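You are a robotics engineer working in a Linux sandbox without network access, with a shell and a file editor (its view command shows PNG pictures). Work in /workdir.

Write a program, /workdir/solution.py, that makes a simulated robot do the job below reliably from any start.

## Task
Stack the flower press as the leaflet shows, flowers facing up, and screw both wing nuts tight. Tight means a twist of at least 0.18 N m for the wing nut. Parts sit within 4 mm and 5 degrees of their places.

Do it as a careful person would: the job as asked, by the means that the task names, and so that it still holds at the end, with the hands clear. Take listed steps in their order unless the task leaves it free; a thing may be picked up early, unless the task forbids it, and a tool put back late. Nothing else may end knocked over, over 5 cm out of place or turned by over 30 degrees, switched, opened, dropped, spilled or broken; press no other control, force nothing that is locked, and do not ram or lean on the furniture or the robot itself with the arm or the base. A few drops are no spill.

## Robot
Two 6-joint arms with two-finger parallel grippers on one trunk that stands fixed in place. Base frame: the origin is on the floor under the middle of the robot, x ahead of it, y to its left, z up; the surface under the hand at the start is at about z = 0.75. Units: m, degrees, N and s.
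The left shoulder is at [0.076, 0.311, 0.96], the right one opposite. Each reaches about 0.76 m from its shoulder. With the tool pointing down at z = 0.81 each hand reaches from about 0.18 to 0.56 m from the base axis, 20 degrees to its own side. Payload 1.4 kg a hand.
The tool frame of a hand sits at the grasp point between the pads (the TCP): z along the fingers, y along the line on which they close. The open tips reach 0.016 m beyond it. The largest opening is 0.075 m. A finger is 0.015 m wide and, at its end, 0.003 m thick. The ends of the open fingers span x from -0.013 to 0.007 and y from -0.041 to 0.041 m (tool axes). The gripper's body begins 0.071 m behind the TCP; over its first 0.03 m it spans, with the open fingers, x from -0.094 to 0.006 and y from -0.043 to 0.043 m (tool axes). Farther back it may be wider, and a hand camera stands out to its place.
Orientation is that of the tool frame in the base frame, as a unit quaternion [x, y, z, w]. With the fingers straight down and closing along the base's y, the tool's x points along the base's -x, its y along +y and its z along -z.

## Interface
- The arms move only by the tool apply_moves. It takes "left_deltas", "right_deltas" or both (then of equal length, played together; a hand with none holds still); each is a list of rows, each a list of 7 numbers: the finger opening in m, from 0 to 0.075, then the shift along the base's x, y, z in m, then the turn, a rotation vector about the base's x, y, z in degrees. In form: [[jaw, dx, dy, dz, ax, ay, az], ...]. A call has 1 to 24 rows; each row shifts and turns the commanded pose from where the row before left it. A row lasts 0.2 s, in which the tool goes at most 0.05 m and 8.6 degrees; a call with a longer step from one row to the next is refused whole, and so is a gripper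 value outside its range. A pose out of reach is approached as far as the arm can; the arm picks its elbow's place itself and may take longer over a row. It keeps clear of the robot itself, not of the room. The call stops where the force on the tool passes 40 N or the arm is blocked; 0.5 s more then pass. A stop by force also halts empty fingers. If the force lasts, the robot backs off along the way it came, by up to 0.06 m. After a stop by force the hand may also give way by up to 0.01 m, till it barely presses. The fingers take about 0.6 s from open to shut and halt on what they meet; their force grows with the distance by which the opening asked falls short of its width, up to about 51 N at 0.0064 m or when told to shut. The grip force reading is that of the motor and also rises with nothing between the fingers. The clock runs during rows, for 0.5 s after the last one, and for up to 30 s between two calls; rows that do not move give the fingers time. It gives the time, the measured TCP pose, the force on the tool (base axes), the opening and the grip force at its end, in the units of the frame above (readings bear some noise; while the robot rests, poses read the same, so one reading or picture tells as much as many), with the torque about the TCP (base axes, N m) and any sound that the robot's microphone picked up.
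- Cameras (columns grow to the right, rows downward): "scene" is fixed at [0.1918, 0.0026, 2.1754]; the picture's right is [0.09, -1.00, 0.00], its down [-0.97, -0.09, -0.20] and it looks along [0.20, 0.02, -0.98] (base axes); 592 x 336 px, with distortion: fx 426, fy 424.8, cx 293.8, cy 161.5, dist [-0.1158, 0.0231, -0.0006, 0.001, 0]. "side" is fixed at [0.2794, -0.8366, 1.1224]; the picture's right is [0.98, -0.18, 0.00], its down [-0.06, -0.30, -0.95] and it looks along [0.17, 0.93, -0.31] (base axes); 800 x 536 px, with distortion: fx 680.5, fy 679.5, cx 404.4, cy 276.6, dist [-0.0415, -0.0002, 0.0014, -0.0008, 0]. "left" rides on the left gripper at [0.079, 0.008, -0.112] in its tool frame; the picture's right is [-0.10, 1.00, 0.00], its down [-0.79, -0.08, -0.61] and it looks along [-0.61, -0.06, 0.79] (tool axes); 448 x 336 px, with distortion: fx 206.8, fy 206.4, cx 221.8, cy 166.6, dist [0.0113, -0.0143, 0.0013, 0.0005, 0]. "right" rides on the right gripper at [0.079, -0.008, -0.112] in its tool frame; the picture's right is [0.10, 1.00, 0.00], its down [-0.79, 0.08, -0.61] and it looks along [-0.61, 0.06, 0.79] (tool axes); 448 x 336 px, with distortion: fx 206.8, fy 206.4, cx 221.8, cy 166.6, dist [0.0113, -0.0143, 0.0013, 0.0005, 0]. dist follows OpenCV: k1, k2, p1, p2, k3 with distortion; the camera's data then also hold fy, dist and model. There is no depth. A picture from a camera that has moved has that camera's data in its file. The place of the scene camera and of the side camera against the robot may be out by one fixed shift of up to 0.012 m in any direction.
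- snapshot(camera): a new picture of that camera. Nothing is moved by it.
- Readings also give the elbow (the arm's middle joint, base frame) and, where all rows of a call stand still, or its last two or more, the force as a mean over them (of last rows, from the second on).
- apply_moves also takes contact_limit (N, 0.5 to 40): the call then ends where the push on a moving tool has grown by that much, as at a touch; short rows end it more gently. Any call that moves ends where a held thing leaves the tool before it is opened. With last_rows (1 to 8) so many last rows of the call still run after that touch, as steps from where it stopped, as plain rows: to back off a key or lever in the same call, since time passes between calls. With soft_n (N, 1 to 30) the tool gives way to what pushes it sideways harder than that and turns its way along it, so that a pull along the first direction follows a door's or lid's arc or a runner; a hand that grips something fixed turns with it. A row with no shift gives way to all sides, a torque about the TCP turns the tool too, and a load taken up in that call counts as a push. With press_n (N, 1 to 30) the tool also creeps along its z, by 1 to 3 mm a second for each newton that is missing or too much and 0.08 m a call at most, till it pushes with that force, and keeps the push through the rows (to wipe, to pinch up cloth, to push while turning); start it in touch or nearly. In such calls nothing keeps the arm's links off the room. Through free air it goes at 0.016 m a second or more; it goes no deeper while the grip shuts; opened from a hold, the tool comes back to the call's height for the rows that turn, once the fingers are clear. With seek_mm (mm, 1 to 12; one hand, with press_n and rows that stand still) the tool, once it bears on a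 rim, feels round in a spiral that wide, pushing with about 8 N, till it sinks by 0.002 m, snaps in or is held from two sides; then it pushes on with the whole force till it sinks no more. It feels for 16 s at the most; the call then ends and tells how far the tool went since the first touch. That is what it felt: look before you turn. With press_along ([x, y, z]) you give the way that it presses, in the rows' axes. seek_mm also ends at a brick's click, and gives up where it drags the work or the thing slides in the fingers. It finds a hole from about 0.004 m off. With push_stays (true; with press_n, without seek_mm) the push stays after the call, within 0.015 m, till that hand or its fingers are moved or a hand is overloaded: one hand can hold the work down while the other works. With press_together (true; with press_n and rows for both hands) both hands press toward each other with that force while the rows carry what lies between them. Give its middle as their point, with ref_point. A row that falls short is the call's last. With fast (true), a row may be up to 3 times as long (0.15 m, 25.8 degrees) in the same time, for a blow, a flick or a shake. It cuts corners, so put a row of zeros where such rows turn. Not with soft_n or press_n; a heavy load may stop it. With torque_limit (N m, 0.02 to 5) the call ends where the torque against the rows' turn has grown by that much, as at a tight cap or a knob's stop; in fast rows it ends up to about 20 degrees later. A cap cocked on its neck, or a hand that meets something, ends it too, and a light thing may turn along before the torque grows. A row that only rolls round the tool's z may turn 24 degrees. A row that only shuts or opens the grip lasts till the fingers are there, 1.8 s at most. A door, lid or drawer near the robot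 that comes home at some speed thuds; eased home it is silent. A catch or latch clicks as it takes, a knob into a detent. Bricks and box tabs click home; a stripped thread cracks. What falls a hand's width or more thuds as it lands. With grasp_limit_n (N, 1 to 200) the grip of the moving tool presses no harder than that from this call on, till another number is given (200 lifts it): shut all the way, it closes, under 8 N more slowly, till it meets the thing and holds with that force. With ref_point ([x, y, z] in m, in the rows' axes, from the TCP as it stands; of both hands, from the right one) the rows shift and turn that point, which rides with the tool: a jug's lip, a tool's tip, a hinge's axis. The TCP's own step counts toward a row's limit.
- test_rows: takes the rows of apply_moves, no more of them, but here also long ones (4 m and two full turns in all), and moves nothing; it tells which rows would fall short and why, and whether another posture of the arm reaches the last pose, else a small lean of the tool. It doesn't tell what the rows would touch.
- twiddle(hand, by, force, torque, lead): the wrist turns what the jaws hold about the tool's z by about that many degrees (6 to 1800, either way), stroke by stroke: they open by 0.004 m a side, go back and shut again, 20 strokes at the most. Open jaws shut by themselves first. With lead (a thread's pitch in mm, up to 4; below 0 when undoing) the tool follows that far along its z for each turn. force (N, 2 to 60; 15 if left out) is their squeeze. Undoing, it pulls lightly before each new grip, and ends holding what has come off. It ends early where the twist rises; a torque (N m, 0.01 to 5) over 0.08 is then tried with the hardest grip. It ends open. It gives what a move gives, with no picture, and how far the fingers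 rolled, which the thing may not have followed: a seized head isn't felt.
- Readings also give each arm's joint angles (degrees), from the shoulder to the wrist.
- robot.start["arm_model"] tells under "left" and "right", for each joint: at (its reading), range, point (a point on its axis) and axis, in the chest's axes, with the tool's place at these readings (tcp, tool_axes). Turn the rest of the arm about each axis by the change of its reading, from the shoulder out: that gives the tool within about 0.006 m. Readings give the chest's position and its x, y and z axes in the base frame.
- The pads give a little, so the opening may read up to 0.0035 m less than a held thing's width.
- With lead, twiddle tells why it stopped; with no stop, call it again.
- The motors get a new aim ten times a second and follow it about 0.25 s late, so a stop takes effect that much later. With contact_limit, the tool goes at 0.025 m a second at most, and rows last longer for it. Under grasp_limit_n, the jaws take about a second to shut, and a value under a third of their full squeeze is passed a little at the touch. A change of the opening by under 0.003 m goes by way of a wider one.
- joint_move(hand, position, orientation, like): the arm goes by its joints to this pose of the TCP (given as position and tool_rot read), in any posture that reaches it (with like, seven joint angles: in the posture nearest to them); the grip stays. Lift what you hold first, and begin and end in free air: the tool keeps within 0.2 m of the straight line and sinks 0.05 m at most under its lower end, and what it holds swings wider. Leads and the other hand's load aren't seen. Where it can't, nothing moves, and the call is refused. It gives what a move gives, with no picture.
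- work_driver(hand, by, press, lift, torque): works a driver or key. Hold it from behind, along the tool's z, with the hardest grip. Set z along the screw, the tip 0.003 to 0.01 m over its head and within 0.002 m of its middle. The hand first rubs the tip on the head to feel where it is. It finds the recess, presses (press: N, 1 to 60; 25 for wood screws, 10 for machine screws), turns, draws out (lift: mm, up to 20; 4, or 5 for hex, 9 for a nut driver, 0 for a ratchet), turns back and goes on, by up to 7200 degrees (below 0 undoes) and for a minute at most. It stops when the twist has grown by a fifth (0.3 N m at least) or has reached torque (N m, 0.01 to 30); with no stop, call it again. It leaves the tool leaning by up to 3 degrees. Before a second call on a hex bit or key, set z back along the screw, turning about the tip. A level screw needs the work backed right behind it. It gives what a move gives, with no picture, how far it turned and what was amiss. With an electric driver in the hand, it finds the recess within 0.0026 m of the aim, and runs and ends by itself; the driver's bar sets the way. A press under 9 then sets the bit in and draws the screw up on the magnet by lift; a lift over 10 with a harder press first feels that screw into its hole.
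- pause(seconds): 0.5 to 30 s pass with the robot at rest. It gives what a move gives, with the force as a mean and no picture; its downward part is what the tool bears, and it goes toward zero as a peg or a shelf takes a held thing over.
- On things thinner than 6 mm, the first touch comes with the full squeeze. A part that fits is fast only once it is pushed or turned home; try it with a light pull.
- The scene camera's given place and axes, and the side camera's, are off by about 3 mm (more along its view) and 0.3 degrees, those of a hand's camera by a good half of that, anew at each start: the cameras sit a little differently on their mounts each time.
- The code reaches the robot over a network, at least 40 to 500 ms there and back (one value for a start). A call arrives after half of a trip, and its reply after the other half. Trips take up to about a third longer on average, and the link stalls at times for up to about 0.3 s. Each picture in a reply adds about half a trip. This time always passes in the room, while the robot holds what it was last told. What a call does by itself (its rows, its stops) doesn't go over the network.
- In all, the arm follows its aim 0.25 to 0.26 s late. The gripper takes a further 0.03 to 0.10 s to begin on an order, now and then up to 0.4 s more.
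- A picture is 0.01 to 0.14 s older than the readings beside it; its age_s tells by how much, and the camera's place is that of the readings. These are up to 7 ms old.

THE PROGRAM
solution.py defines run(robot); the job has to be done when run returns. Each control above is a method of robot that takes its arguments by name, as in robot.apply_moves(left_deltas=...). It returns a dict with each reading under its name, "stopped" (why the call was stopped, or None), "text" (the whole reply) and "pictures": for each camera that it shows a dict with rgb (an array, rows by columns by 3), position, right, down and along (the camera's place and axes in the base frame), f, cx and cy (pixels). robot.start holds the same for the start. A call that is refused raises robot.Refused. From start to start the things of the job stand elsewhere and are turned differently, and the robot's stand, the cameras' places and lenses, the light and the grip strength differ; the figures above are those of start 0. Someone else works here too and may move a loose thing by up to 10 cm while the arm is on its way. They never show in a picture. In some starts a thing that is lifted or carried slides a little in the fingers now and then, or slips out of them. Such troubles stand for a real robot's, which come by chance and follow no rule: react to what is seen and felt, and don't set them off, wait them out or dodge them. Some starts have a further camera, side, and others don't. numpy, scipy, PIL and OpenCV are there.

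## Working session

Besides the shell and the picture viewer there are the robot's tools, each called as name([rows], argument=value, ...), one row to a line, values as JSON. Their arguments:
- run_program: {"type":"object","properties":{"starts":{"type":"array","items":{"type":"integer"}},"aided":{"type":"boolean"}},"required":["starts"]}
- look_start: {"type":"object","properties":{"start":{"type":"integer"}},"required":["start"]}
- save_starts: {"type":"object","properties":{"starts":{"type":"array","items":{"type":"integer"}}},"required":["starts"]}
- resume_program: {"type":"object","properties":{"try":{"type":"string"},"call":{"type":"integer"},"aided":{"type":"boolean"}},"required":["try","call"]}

Start 0 reads:
t: 0.0
left_position: [0.2579, 0.4721, 0.9678]
left_tool_rot: [-0.001, 1.0, 0.005, -0.004]
left_wrist_force: [0.9, -0.2, 0.6]
left_moment: [0.0, -0.01, 0.03]
left_width: 0.0747
left_gripper_force: 0.0
left_joint angles: [-35.0, 5.4, 0.0, 101.8, 72.8, 90.7, -34.9]
left_elbow: [0.0953, 0.3283, 1.2234]
right_position: [0.3124, -0.1184, 0.9945]
right_tool_rot: [-0.001, 1.0, 0.003, 0.002]
right_wrist_force: [0.4, -0.8, 0.1]
right_moment: [0.01, 0.01, 0.0]
right_width: 0.0751
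right_gripper_force: 0.0
right_joint angles: [31.4, 16.5, 0.0, 82.3, 80.8, 89.7, 31.3]
right_elbow: [0.1404, -0.2526, 1.2136]
chest position: [-0.0002, -0.0001, 0.96]
chest axes: [[1.0, 0.0, 0.0], [0.0, 1.0, 0.0], [0.0, 0.0, 1.0]]
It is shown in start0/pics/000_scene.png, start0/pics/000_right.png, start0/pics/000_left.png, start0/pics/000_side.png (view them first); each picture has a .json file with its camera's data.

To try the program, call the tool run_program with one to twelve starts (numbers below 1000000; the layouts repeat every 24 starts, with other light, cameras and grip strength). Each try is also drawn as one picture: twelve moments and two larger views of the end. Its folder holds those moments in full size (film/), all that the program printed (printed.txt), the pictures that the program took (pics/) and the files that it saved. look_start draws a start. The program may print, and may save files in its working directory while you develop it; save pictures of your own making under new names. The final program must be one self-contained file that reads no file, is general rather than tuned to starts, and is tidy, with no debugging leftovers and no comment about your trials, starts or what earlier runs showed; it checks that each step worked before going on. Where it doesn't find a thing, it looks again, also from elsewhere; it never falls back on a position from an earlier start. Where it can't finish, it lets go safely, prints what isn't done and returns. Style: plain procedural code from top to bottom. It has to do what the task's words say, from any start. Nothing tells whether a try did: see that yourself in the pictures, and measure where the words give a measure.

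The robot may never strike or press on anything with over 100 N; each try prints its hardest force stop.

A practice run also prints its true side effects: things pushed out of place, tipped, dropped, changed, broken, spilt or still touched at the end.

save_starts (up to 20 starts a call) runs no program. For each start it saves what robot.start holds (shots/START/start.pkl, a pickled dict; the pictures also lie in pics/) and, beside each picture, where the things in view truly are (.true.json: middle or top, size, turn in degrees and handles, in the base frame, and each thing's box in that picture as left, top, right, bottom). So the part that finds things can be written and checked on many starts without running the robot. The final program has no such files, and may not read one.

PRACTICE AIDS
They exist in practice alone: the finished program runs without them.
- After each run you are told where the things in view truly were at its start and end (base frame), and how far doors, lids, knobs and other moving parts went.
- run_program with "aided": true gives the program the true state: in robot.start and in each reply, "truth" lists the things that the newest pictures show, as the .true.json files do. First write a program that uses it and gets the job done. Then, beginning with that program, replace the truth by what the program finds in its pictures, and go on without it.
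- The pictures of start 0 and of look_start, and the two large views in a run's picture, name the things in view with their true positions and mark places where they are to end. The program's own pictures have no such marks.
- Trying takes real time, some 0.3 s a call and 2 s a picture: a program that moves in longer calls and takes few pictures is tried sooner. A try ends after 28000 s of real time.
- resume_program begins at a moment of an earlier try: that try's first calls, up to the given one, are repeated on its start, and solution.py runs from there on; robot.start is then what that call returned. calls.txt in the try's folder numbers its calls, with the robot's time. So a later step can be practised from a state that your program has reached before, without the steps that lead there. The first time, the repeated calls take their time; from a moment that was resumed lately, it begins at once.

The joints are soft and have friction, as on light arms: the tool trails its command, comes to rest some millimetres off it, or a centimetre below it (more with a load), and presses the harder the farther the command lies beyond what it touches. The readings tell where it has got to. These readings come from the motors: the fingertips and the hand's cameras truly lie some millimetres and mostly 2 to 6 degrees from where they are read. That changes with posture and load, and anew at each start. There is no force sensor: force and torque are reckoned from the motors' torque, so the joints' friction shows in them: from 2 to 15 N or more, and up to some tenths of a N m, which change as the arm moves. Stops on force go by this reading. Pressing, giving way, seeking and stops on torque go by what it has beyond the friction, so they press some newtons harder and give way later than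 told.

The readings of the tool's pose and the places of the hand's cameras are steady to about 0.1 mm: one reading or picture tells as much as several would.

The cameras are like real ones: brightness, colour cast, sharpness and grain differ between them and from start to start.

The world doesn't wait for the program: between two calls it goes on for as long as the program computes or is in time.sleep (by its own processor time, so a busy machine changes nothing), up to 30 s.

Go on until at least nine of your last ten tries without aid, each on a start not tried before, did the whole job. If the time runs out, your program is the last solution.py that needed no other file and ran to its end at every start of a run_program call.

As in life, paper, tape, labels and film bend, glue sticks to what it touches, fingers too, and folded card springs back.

```bash
cd /workdir; ls -laR . | head -50; cat start0/pics/*.json; nproc; free -g; python3 -c "import cv2, scipy, numpy; print(cv2.__version__, scipy.__version__, numpy.__version__)"
```

```text
.:
total 16
drwxr-xr-x  4 agent agent 4096 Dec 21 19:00 .
drwxr-xr-x 22 root  root  4096 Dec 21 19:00 ..
drwxr-xr-x  2 agent agent 4096 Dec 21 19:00 pics
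drwxr-xr-x  3 agent agent 4096 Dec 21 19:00 start0

./pics:
total 8
drwxr-xr-x 2 agent agent 4096 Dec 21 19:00 .
drwxr-xr-x 4 agent agent 4096 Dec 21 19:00 ..

./start0:
total 12
drwxr-xr-x 3 agent agent 4096 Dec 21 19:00 .
drwxr-xr-x 4 agent agent 4096 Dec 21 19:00 ..
drwxr-xr-x 2 agent agent 4096 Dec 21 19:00 pics

./start0/pics:
total 1228
drwxr-xr-x 2 agent agent   4096 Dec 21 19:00 .
drwxr-xr-x 3 agent agent   4096 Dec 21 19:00 ..
-rw-r--r-- 1 agent agent    273 Jan  1  1970 000_left.json
-rw-r--r-- 1 agent agent 200926 Jan  1  1970 000_left.png
-rw-r--r-- 1 agent agent    276 Jan  1  1970 000_right.json
-rw-r--r-- 1 agent agent 217134 Jan  1  1970 000_right.png
-rw-r--r-- 1 agent agent    274 Jan  1  1970 000_scene.json
-rw-r--r-- 1 agent agent 268736 Jan  1  1970 000_scene.png
-rw-r--r-- 1 agent agent    276 Jan  1  1970 000_side.json
-rw-r--r-- 1 agent agent 535620 Jan  1  1970 000_side.png
{"position": [0.1799, 0.478, 1.081], "right": [0.0956, 0.9954, 0.0104], "down": [0.7912, -0.0823, 0.606], "along": [0.604, -0.0498, -0.7954], "f": 206.8, "cx": 221.8, "cy": 166.6, "fy": 206.4, "dist": [0.0113, -0.0143, 0.0013, 0.0005, 0], "model": "radial", "age_s": 0.021}{"position": [0.2326, -0.1264, 1.1072], "right": [-0.0989, 0.9951, 0.0079], "down": [0.7852, 0.0732, 0.6148], "along": [0.6112, 0.067, -0.7885], "f": 206.8, "cx": 221.8, "cy": 166.6, "fy": 206.4, "dist": [0.0113, -0.0143, 0.0013, 0.0005, 0], "model": "radial", "age_s": 0.037}{"position": [0.1918, 0.0026, 2.1754], "right": [0.093, -0.9957, 0.0], "down": [-0.9749, -0.091, -0.2029], "along": [0.2021, 0.0189, -0.9792], "f": 426.0, "cx": 293.8, "cy": 161.5, "fy": 424.8, "dist": [-0.1158, 0.0231, -0.0006, 0.001, 0], "model": "radial", "age_s": 0.064}{"position": [0.2794, -0.8366, 1.1224], "right": [0.9831, -0.1829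, 0.0], "down": [-0.0566, -0.304, -0.951], "along": [0.174, 0.9349, -0.3092], "f": 680.5, "cx": 404.4, "cy": 276.6, "fy": 679.5, "dist": [-0.0415, -0.0002, 0.0014, -0.0008, 0], "model": "radial", "age_s": 0.087}2
               total        used        free      shared  buff/cache   available
Mem:               3           0           3           0           0           3
Swap:              0           0           0
4.12.0 1.16.1 2.3.5
```

View /workdir/start0/pics/000_scene.png

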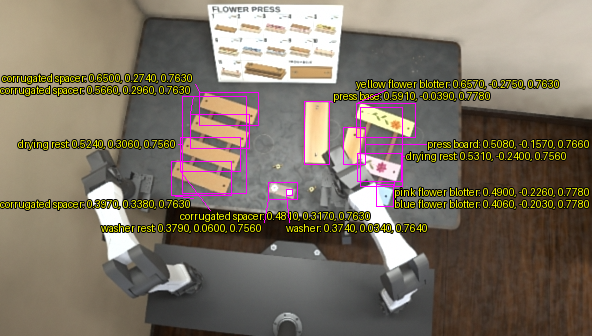

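View /workdir/start0/pics/000_right.png

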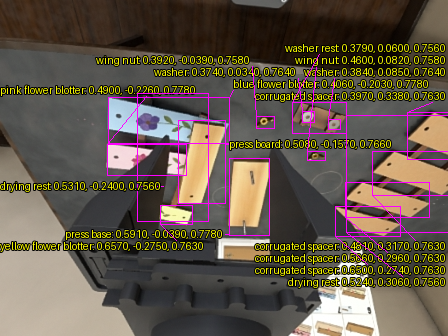

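View /workdir/start0/pics/000_left.png

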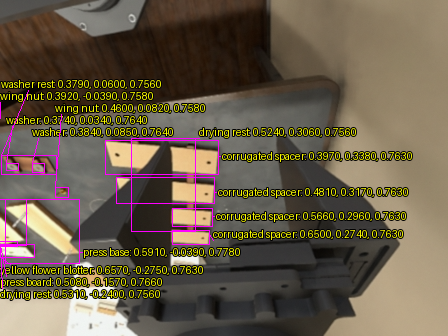

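View /workdir/start0/pics/000_side.png

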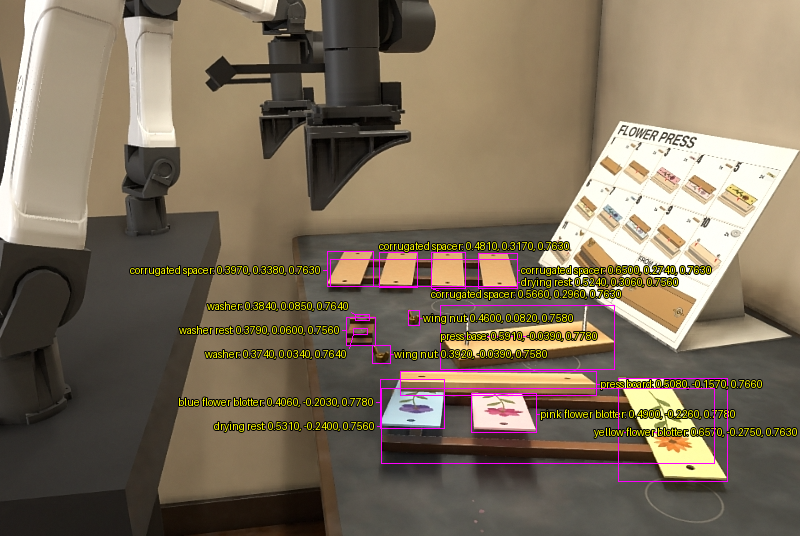

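save_starts(starts=[0,1,2,3,4,5,6,7,8,9,10,11,12,13,14,15,16,17,18,19])

```text
shots/0: start.pkl, pics/000_scene.true.json, pics/000_right.true.json, pics/000_left.true.json, pics/000_side.true.json
shots/1: start.pkl, pics/000_scene.true.json, pics/000_right.true.json, pics/000_left.true.json, pics/000_side.true.json
shots/2: start.pkl, pics/000_scene.true.json, pics/000_right.true.json, pics/000_left.true.json, pics/000_side.true.json
shots/3: start.pkl, pics/000_scene.true.json, pics/000_right.true.json, pics/000_left.true.json, pics/000_side.true.json
shots/4: start.pkl, pics/000_scene.true.json, pics/000_right.true.json, pics/000_left.true.json, pics/000_side.true.json
shots/5: start.pkl, pics/000_scene.true.json, pics/000_right.true.json, pics/000_left.true.json, pics/000_side.true.json
shots/6: start.pkl, pics/000_scene.true.json, pics/000_right.true.json, pics/000_left.true.json, pics/000_side.true.json
shots/7: start.pkl, pics/000_scene.true.json, pics/000_right.true.json, pics/000_left.true.json, pics/000_side.true.json
shots/8: start.pkl, pics/000_scene.true.json, pics/000_right.true.json, pics/000_left.true.json, pics/000_side.true.json
shots/9: start.pkl, pics/000_scene.true.json, pics/000_right.true.json, pics/000_left.true.json, pics/000_side.true.json
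shots/10: start.pkl, pics/000_scene.true.json, pics/000_right.true.json, pics/000_left.true.json, pics/000_side.true.json
shots/11: start.pkl, pics/000_scene.true.json, pics/000_right.true.json, pics/000_left.true.json, pics/000_side.true.json
shots/12: start.pkl, pics/000_scene.true.json, pics/000_right.true.json, pics/000_left.true.json, pics/000_side.true.json
shots/13: start.pkl, pics/000_scene.true.json, pics/000_right.true.json, pics/000_left.true.json, pics/000_side.true.json
shots/14: start.pkl, pics/000_scene.true.json, pics/000_right.true.json, pics/000_left.true.json, pics/000_side.true.json
shots/15: start.pkl, pics/000_scene.true.json, pics/000_right.true.json, pics/000_left.true.json, pics/000_side.true.json
shots/16: start.pkl, pics/000_scene.true.json, pics/000_right.true.json, pics/000_left.true.json, pics/000_side.true.json
shots/17: start.pkl, pics/000_scene.true.json, pics/000_right.true.json, pics/000_left.true.json, pics/000_side.true.json
shots/18: start.pkl, pics/000_scene.true.json, pics/000_right.true.json, pics/000_left.true.json, pics/000_side.true.json
shots/19: start.pkl, pics/000_scene.true.json, pics/000_right.true.json, pics/000_left.true.json, pics/000_side.true.json
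```

```bash
cd /workdir; ls -R shots | head -40; cat shots/0/pics/*scene.true.json; 
```

```text
shots:
0
1
10
11
12
13
14
15
16
17
18
19
2
3
4
5
6
7
8
9

shots/0:
pics
start.pkl

shots/0/pics:
000_left.json
000_left.png
000_left.true.json
000_right.json
000_right.png
000_right.true.json
000_scene.json
000_scene.png
000_scene.true.json
000_side.json
000_side.png
000_side.true.json

{"time_s": 0.0, "things": [{"name": "press base", "centre": [0.591, -0.039, 0.778], "size": [0.22, 0.08, 0.055], "yaw": -177.0, "tilt": 0, "foot_top_z": [0.75, 0.805], "box": [304, 101, 329, 164]}, {"name": "corrugated spacer", "centre": [0.397, 0.338, 0.763], "size": [0.2, 0.056, 0.003], "yaw": -104.0, "tilt": 0, "foot_top_z": [0.762, 0.765], "box": [171, 161, 231, 195]}, {"name": "pink flower blotter", "centre": [0.49, -0.226, 0.778], "size": [0.2, 0.056, 0.002], "yaw": -106.0, "tilt": 15, "foot_top_z": [0.751, 0.804], "box": [357, 153, 401, 181]}, {"name": "corrugated spacer", "centre": [0.481, 0.317, 0.763], "size": [0.2, 0.056, 0.003], "yaw": -104.0, "tilt": 0, "foot_top_z": [0.762, 0.765], "box": [180, 137, 240, 171]}, {"name": "yellow flower blotter", "centre": [0.657, -0.275, 0.763], "size": [0.2, 0.056, 0.002], "yaw": -105.0, "tilt": 0, "foot_top_z": [0.762, 0.764], "box": [356, 103, 415, 137]}, {"name": "corrugated spacer", "centre": [0.566, 0.296, 0.763], "size": [0.2, 0.056, 0.003], "yaw": -104.0, "tilt": 0, "foot_top_z": [0.762, 0.765], "box": [190, 114, 249, 148]}, {"name": "blue flower blotter", "centre": [0.406, -0.203, 0.778], "size": [0.2, 0.056, 0.002], "yaw": -105.0, "tilt": 15, "foot_top_z": [0.751, 0.804], "box": [376, 184, 393, 206]}, {"name": "corrugated spacer", "centre": [0.65, 0.274, 0.763], "size": [0.2, 0.056, 0.003], "yaw": -104.0, "tilt": 0, "foot_top_z": [0.762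, 0.765], "box": [199, 92, 258, 125]}, {"name": "press board", "centre": [0.508, -0.157, 0.766], "size": [0.22, 0.058, 0.012], "yaw": -10.0, "tilt": 15, "foot_top_z": [0.75, 0.782], "box": [343, 127, 365, 164]}, {"name": "washer", "centre": [0.384, 0.085, 0.764], "size": [0.02, 0.02, 0.002], "yaw": -101.0, "tilt": 0, "foot_top_z": [0.763, 0.765]}, {"name": "washer", "centre": [0.374, 0.034, 0.764], "size": [0.02, 0.02, 0.002], "yaw": -101.0, "tilt": 0, "foot_top_z": [0.763, 0.765], "box": [286, 189, 292, 195]}, {"name": "wing nut", "centre": [0.46, 0.082, 0.758], "size": [0.033, 0.014, 0.017], "yaw": 106.0, "tilt": 0, "foot_top_z": [0.75, 0.767]}, {"name": "wing nut", "centre": [0.392, -0.039, 0.758], "size": [0.033, 0.014, 0.017], "yaw": -59.0, "tilt": 0, "foot_top_z": [0.75, 0.767]}, {"name": "washer rest", "centre": [0.379, 0.06, 0.756], "size": [0.09, 0.036, 0.013], "yaw": -101.0, "tilt": 0, "foot_top_z": [0.75, 0.763], "box": [268, 182, 297, 199]}, {"name": "drying rest", "centre": [0.531, -0.24, 0.756], "size": [0.114, 0.324, 0.012], "yaw": -105.0, "tilt": 0, "foot_top_z": [0.75, 0.762], "box": [360, 107, 402, 186]}, {"name": "drying rest", "centre": [0.524, 0.306, 0.756], "size": [0.114, 0.324, 0.012], "yaw": -104.0, "tilt": 0, "foot_top_z": [0.75, 0.762], "box": [182, 96, 246, 193]}]}
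```

save_starts(starts=[20,21,22,23,24,25,26,27,28,29,30,31,32,33,34,35,36,37,38,39])

```text
shots/20: start.pkl, pics/000_scene.true.json, pics/000_right.true.json, pics/000_left.true.json, pics/000_side.true.json
shots/21: start.pkl, pics/000_scene.true.json, pics/000_right.true.json, pics/000_left.true.json, pics/000_side.true.json
shots/22: start.pkl, pics/000_scene.true.json, pics/000_right.true.json, pics/000_left.true.json, pics/000_side.true.json
shots/23: start.pkl, pics/000_scene.true.json, pics/000_right.true.json, pics/000_left.true.json, pics/000_side.true.json
shots/24: start.pkl, pics/000_scene.true.json, pics/000_right.true.json, pics/000_left.true.json, pics/000_side.true.json
shots/25: start.pkl, pics/000_scene.true.json, pics/000_right.true.json, pics/000_left.true.json, pics/000_side.true.json
shots/26: start.pkl, pics/000_scene.true.json, pics/000_right.true.json, pics/000_left.true.json, pics/000_side.true.json
shots/27: start.pkl, pics/000_scene.true.json, pics/000_right.true.json, pics/000_left.true.json, pics/000_side.true.json
shots/28: start.pkl, pics/000_scene.true.json, pics/000_right.true.json, pics/000_left.true.json, pics/000_side.true.json
shots/29: start.pkl, pics/000_scene.true.json, pics/000_right.true.json, pics/000_left.true.json, pics/000_side.true.json
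shots/30: start.pkl, pics/000_scene.true.json, pics/000_right.true.json, pics/000_left.true.json, pics/000_side.true.json
shots/31: start.pkl, pics/000_scene.true.json, pics/000_right.true.json, pics/000_left.true.json, pics/000_side.true.json
shots/32: start.pkl, pics/000_scene.true.json, pics/000_right.true.json, pics/000_left.true.json, pics/000_side.true.json
shots/33: start.pkl, pics/000_scene.true.json, pics/000_right.true.json, pics/000_left.true.json, pics/000_side.true.json
shots/34: start.pkl, pics/000_scene.true.json, pics/000_right.true.json, pics/000_left.true.json, pics/000_side.true.json
shots/35: start.pkl, pics/000_scene.true.json, pics/000_right.true.json, pics/000_left.true.json, pics/000_side.true.json
shots/36: start.pkl, pics/000_scene.true.json, pics/000_right.true.json, pics/000_left.true.json, pics/000_side.true.json
shots/37: start.pkl, pics/000_scene.true.json, pics/000_right.true.json, pics/000_left.true.json, pics/000_side.true.json
shots/38: start.pkl, pics/000_scene.true.json, pics/000_right.true.json, pics/000_left.true.json, pics/000_side.true.json
shots/39: start.pkl, pics/000_scene.true.json, pics/000_right.true.json, pics/000_left.true.json, pics/000_side.true.json
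```

```bash
cd /workdir; mkdir -p tools view; cat > tools/mont.py <<'EOF'
import sys, cv2, numpy as np
def montage(files, out, cols=2, scale=1.0, labels=None):
    ims=[]
    for i,f in enumerate(files):
        im=cv2.imread(f) if isinstance(f,str) else f.copy()
        if im is None: continue
        if scale!=1: im=cv2.resize(im,None,fx=scale,fy=scale,interpolation=cv2.INTER_CUBIC if scale>1 else cv2.INTER_AREA)
        lab=labels[i] if labels else (f[-26:] if isinstance(f,str) else str(i))
        cv2.putText(im,lab,(3,13),cv2.FONT_HERSHEY_SIMPLEX,0.45,(0,255,255),1)
        ims.append(im)
    h=max(i.shape[0] for i in ims); w=max(i.shape[1] for i in ims)
    rows=(len(ims)+cols-1)//cols
    M=np.zeros((rows*h,cols*w,3),np.uint8)
    for k,im in enumerate(ims):
        r,c=divmod(k,cols); M[r*h:r*h+im.shape[0],c*w:c*w+im.shape[1]]=im
    cv2.imwrite(out,M)
if __name__=='__main__':
    montage(sys.argv[4:],sys.argv[1],int(sys.argv[2]),float(sys.argv[3]))
EOF
python3 tools/mont.py view/a.png 3 1 $(for i in 0 1 2 3 4 5 6 7 8 9 10 11; do echo shots/$i/pics/000_scene.png; done)
python3 - <<'EOF'
import json,glob,pickle
for s in range(20):
    th={}
    for f in glob.glob(f'shots/{s}/pics/*.true.json'):
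        for t in json.load(open(f))['things']:
            th[(t['name'],tuple(t['centre']))]=t
    print('---',s)
    if s<4:
      for k in sorted(th):
        t=th[k]; print('  ',t['name'],t['centre'],t['size'],t['yaw'],t['tilt'],t['foot_top_z'],{a:b for a,b in t.items() if a not in('name','centre','size','yaw','tilt','foot_top_z','box')})
    else:
      print([ (k[0],th[k]['tilt']) for k in th if th[k]['tilt']>0], len(th))
d=pickle.load(open('shots/0/start.pkl','rb'))
for k,v in d.items():
    if k!='pictures': print(k,v)
EOF
```

```text
--- 0
   blue flower blotter [0.406, -0.203, 0.778] [0.2, 0.056, 0.002] -105.0 15 [0.751, 0.804] {}
   corrugated spacer [0.397, 0.338, 0.763] [0.2, 0.056, 0.003] -104.0 0 [0.762, 0.765] {}
   corrugated spacer [0.481, 0.317, 0.763] [0.2, 0.056, 0.003] -104.0 0 [0.762, 0.765] {}
   corrugated spacer [0.566, 0.296, 0.763] [0.2, 0.056, 0.003] -104.0 0 [0.762, 0.765] {}
   corrugated spacer [0.65, 0.274, 0.763] [0.2, 0.056, 0.003] -104.0 0 [0.762, 0.765] {}
   drying rest [0.524, 0.306, 0.756] [0.114, 0.324, 0.012] -104.0 0 [0.75, 0.762] {}
   drying rest [0.531, -0.24, 0.756] [0.114, 0.324, 0.012] -105.0 0 [0.75, 0.762] {}
   pink flower blotter [0.49, -0.226, 0.778] [0.2, 0.056, 0.002] -106.0 15 [0.751, 0.804] {}
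   press base [0.591, -0.039, 0.778] [0.22, 0.08, 0.055] -177.0 0 [0.75, 0.805] {}
   press board [0.508, -0.157, 0.766] [0.22, 0.058, 0.012] -10.0 15 [0.75, 0.782] {}
   washer [0.374, 0.034, 0.764] [0.02, 0.02, 0.002] -101.0 0 [0.763, 0.765] {}
   washer [0.384, 0.085, 0.764] [0.02, 0.02, 0.002] -101.0 0 [0.763, 0.765] {}
   washer rest [0.379, 0.06, 0.756] [0.09, 0.036, 0.013] -101.0 0 [0.75, 0.763] {}
   wing nut [0.392, -0.039, 0.758] [0.033, 0.014, 0.017] -59.0 0 [0.75, 0.767] {}
   wing nut [0.46, 0.082, 0.758] [0.033, 0.014, 0.017] 106.0 0 [0.75, 0.767] {}
   yellow flower blotter [0.657, -0.275, 0.763] [0.2, 0.056, 0.002] -105.0 0 [0.762, 0.764] {}
--- 1
   blue flower blotter [0.361, -0.175, 0.763] [0.2, 0.056, 0.002] -80.0 0 [0.762, 0.764] {}
   corrugated spacer [0.424, 0.374, 0.763] [0.2, 0.056, 0.003] -79.0 0 [0.762, 0.765] {}
   corrugated spacer [0.509, 0.39, 0.763] [0.2, 0.056, 0.003] -79.0 0 [0.762, 0.765] {}
   corrugated spacer [0.595, 0.407, 0.763] [0.2, 0.056, 0.003] -79.0 0 [0.762, 0.765] {}
   corrugated spacer [0.68, 0.423, 0.763] [0.2, 0.056, 0.003] -79.0 0 [0.762, 0.765] {}
   drying rest [0.49, -0.151, 0.756] [0.114, 0.324, 0.012] -80.0 0 [0.75, 0.762] {}
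   drying rest [0.552, 0.399, 0.756] [0.114, 0.324, 0.012] -79.0 0 [0.75, 0.762] {}
   pink flower blotter [0.447, -0.159, 0.763] [0.2, 0.056, 0.002] -80.0 0 [0.762, 0.764] {}
   press base [0.554, 0.125, 0.778] [0.22, 0.08, 0.055] -83.0 0 [0.75, 0.805] {}
   press board [0.351, -0.128, 0.77] [0.22, 0.058, 0.012] 94.0 0 [0.764, 0.776] {}
   washer [0.456, 0.072, 0.764] [0.02, 0.02, 0.002] -89.0 0 [0.763, 0.765] {}
   washer [0.456, 0.124, 0.764] [0.02, 0.02, 0.002] -89.0 0 [0.763, 0.765] {}
   washer rest [0.456, 0.098, 0.756] [0.09, 0.036, 0.013] -89.0 0 [0.75, 0.763] {}
   wing nut [0.336, 0.244, 0.758] [0.033, 0.014, 0.017] -109.0 0 [0.75, 0.767] {}
   wing nut [0.641, 0.119, 0.758] [0.033, 0.014, 0.017] 41.0 0 [0.75, 0.767] {}
   yellow flower blotter [0.618, -0.127, 0.763] [0.2, 0.056, 0.002] -80.0 0 [0.762, 0.764] {}
--- 2
   blue flower blotter [0.417, -0.275, 0.763] [0.2, 0.056, 0.002] -87.0 0 [0.762, 0.764] {}
   corrugated spacer [0.404, 0.355, 0.763] [0.2, 0.056, 0.003] -110.0 0 [0.762, 0.765] {}
   corrugated spacer [0.486, 0.325, 0.763] [0.2, 0.056, 0.003] -110.0 0 [0.762, 0.765] {}
   corrugated spacer [0.567, 0.295, 0.763] [0.2, 0.056, 0.003] -110.0 0 [0.762, 0.765] {}
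   corrugated spacer [0.649, 0.265, 0.763] [0.2, 0.056, 0.003] -110.0 0 [0.762, 0.765] {}
   drying rest [0.526, 0.31, 0.756] [0.114, 0.324, 0.012] -110.0 0 [0.75, 0.762] {}
   drying rest [0.548, -0.269, 0.756] [0.114, 0.324, 0.012] -87.0 0 [0.75, 0.762] {}
   pink flower blotter [0.504, -0.271, 0.763] [0.2, 0.056, 0.002] -87.0 0 [0.762, 0.764] {}
   press base [0.54, 0.025, 0.778] [0.22, 0.08, 0.055] -106.0 0 [0.75, 0.805] {}
   press board [0.541, -0.233, 0.77] [0.22, 0.058, 0.012] -133.0 2 [0.761, 0.778] {}
   washer [0.386, 0.014, 0.764] [0.02, 0.02, 0.002] -104.0 0 [0.763, 0.765] {}
   washer [0.399, 0.064, 0.764] [0.02, 0.02, 0.002] -104.0 0 [0.763, 0.765] {}
   washer rest [0.393, 0.039, 0.756] [0.09, 0.036, 0.013] -104.0 0 [0.75, 0.763] {}
   wing nut [0.361, -0.105, 0.758] [0.033, 0.014, 0.017] -82.0 0 [0.75, 0.767] {}
   wing nut [0.647, 0.122, 0.758] [0.033, 0.014, 0.017] -128.0 0 [0.75, 0.767] {}
   yellow flower blotter [0.678, -0.263, 0.763] [0.2, 0.056, 0.002] -87.0 0 [0.762, 0.764] {}
--- 3
   blue flower blotter [0.326, -0.041, 0.763] [0.2, 0.056, 0.002] -90.0 0 [0.762, 0.764] {}
   corrugated spacer [0.336, 0.436, 0.763] [0.2, 0.056, 0.003] -86.0 0 [0.762, 0.765] {}
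   corrugated spacer [0.423, 0.442, 0.763] [0.2, 0.056, 0.003] -86.0 0 [0.762, 0.765] {}
   corrugated spacer [0.51, 0.447, 0.763] [0.2, 0.056, 0.003] -86.0 0 [0.762, 0.765] {}
   corrugated spacer [0.596, 0.453, 0.763] [0.2, 0.056, 0.003] -86.0 0 [0.762, 0.765] {}
   drying rest [0.457, -0.04, 0.756] [0.114, 0.324, 0.012] -90.0 0 [0.75, 0.762] {}
   drying rest [0.466, 0.445, 0.756] [0.114, 0.324, 0.012] -86.0 0 [0.75, 0.762] {}
   pink flower blotter [0.413, -0.04, 0.763] [0.2, 0.056, 0.002] -90.0 0 [0.762, 0.764] {}
   press base [0.547, 0.184, 0.778] [0.22, 0.08, 0.055] 18.0 0 [0.75, 0.805] {}
   press board [0.503, -0.191, 0.763] [0.22, 0.058, 0.012] 83.0 3 [0.75, 0.775] {}
   washer [0.31, 0.179, 0.764] [0.02, 0.02, 0.002] -64.0 0 [0.763, 0.765] {}
   washer [0.333, 0.132, 0.764] [0.02, 0.02, 0.002] -64.0 0 [0.763, 0.765] {}
   washer rest [0.321, 0.156, 0.756] [0.09, 0.036, 0.013] -64.0 0 [0.75, 0.763] {}
   wing nut [0.318, 0.244, 0.758] [0.033, 0.014, 0.017] -156.0 0 [0.75, 0.767] {}
   wing nut [0.396, 0.23, 0.758] [0.033, 0.014, 0.017] 72.0 0 [0.75, 0.767] {}
   yellow flower blotter [0.587, -0.04, 0.763] [0.2, 0.056, 0.002] -90.0 0 [0.762, 0.764] {}
--- 4
[] 16
--- 5
[] 16
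--- 6
[('press board', 1)] 16
--- 7
[('yellow flower blotter', 7), ('press board', 7)] 16
--- 8
[] 14
--- 9
[('yellow flower blotter', 11), ('press board', 10)] 16
--- 10
[] 16
--- 11
[] 16
--- 12
[('press board', 1)] 16
--- 13
[('blue flower blotter', 7), ('press board', 7)] 15
--- 14
[] 16
--- 15
[('pink flower blotter', 10), ('yellow flower blotter', 10), ('press board', 10)] 16
--- 16
[('yellow flower blotter', 6), ('press board', 6)] 16
--- 17
[('yellow flower blotter', 5), ('press board', 5)] 16
--- 18
[] 16
--- 19
[('pink flower blotter', 8), ('yellow flower blotter', 9), ('press board', 8)] 16
stopped None
text t: 0.0
left_position: [0.2579, 0.4721, 0.9678]
left_tool_rot: [-0.001, 1.0, 0.005, -0.004]
left_wrist_force: [0.9, -0.2, 0.6]
left_moment: [0.0, -0.01, 0.03]
left_width: 0.0747
left_gripper_force: 0.0
left_joint angles: [-35.0, 5.4, 0.0, 101.8, 72.8, 90.7, -34.9]
left_elbow: [0.0953, 0.3283, 1.2234]
right_position: [0.3124, -0.1184, 0.9945]
right_tool_rot: [-0.001, 1.0, 0.003, 0.002]
right_wrist_force: [0.4, -0.8, 0.1]
right_moment: [0.01, 0.01, 0.0]
right_width: 0.0751
right_gripper_force: 0.0
right_joint angles: [31.4, 16.5, 0.0, 82.3, 80.8, 89.7, 31.3]
right_elbow: [0.1404, -0.2526, 1.2136]
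chest position: [-0.0002, -0.0001, 0.96]
chest axes: [[1.0, 0.0, 0.0], [0.0, 1.0, 0.0], [0.0, 0.0, 1.0]]
t 0.0
left_position [0.2579, 0.4721, 0.9678]
left_tool_rot [-0.001, 1.0, 0.005, -0.004]
left_wrist_force [0.9, -0.2, 0.6]
left_moment [0.0, -0.01, 0.03]
left_width 0.0747
left_gripper_force 0.0
left_joint angles [-35.0, 5.4, 0.0, 101.8, 72.8, 90.7, -34.9]
left_elbow [0.0953, 0.3283, 1.2234]
right_position [0.3124, -0.1184, 0.9945]
right_tool_rot [-0.001, 1.0, 0.003, 0.002]
right_wrist_force [0.4, -0.8, 0.1]
right_moment [0.01, 0.01, 0.0]
right_width 0.0751
right_gripper_force 0.0
right_joint angles [31.4, 16.5, 0.0, 82.3, 80.8, 89.7, 31.3]
right_elbow [0.1404, -0.2526, 1.2136]
chest position [-0.0002, -0.0001, 0.96]
chest axes [[1.0, 0.0, 0.0], [0.0, 1.0, 0.0], [0.0, 0.0, 1.0]]
arm_model {'left': {'at': [-35.05, 5.44, 0.0, 101.75, 72.79, 90.66, -34.94], 'range': [[-148.0, 173.0], [-88.0, 118.0], [0.0, 0.0], [2.0, 175.0], [-88.0, 88.0], [2.0, 178.0], [-118.0, 118.0]], 'point': [[0.06, 0.3, -0.0409], [0.0764, 0.3115, 0.0], [0.0764, 0.3115, 0.0], [0.0969, 0.3258, 0.2628], [0.303, 0.4704, 0.2477], [0.3353, 0.4932, 0.1737], [0.3028, 0.4708, 0.1384]], 'axis': [[0.0, 0.0, -1.0], [-0.5743, 0.8187, 0.0], [0.0, 0.0, 0.0], [-0.5743, 0.8187, 0.0], [-0.5743, 0.8187, 0.0], [0.8187, 0.5743, 0.0004], [0.0063, -0.0097, 0.9999]], 'slides': [False, False, False, False, False, False, False], 'tcp': [0.258, 0.472, 0.0077], 'tool_axes': [[-1.0, -0.002, 0.0063], [-0.0019, 1.0, 0.0097], [-0.0063, 0.0097, -0.9999]]}, 'right': {'at': [31.39, 16.46, 0.0, 82.34, 80.85, 89.74, 31.31], 'range': [[-148.0, 173.0], [-88.0, 118.0], [0.0, 0.0], [2.0, 175.0], [-88.0, 88.0], [2.0, 178.0], [-118.0, 118.0]], 'point': [[0.06, -0.3, -0.0409], [0.0771, -0.2896, 0.0], [0.0771, -0.2896, 0.0], [0.1409, -0.2506,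 0.2532], [0.3554, -0.1197, 0.275], [0.3895, -0.0989, 0.2013], [0.3559, -0.1193, 0.1657]], 'axis': [[0.0, 0.0, 1.0], [-0.5208, 0.8537, 0.0], [0.0, 0.0, 0.0], [-0.5208, 0.8537, 0.0], [-0.5208, 0.8537, 0.0], [-0.8536, -0.5208, -0.0062], [0.0029, 0.0071, -1.0]], 'slides': [False, False, False, False, False, False, False], 'tcp': [0.3123, -0.1184, 0.0346], 'tool_axes': [[-1.0, -0.0014, -0.0029], [-0.0014, 1.0, 0.0071], [0.0029, 0.0071, -1.0]]}}
```

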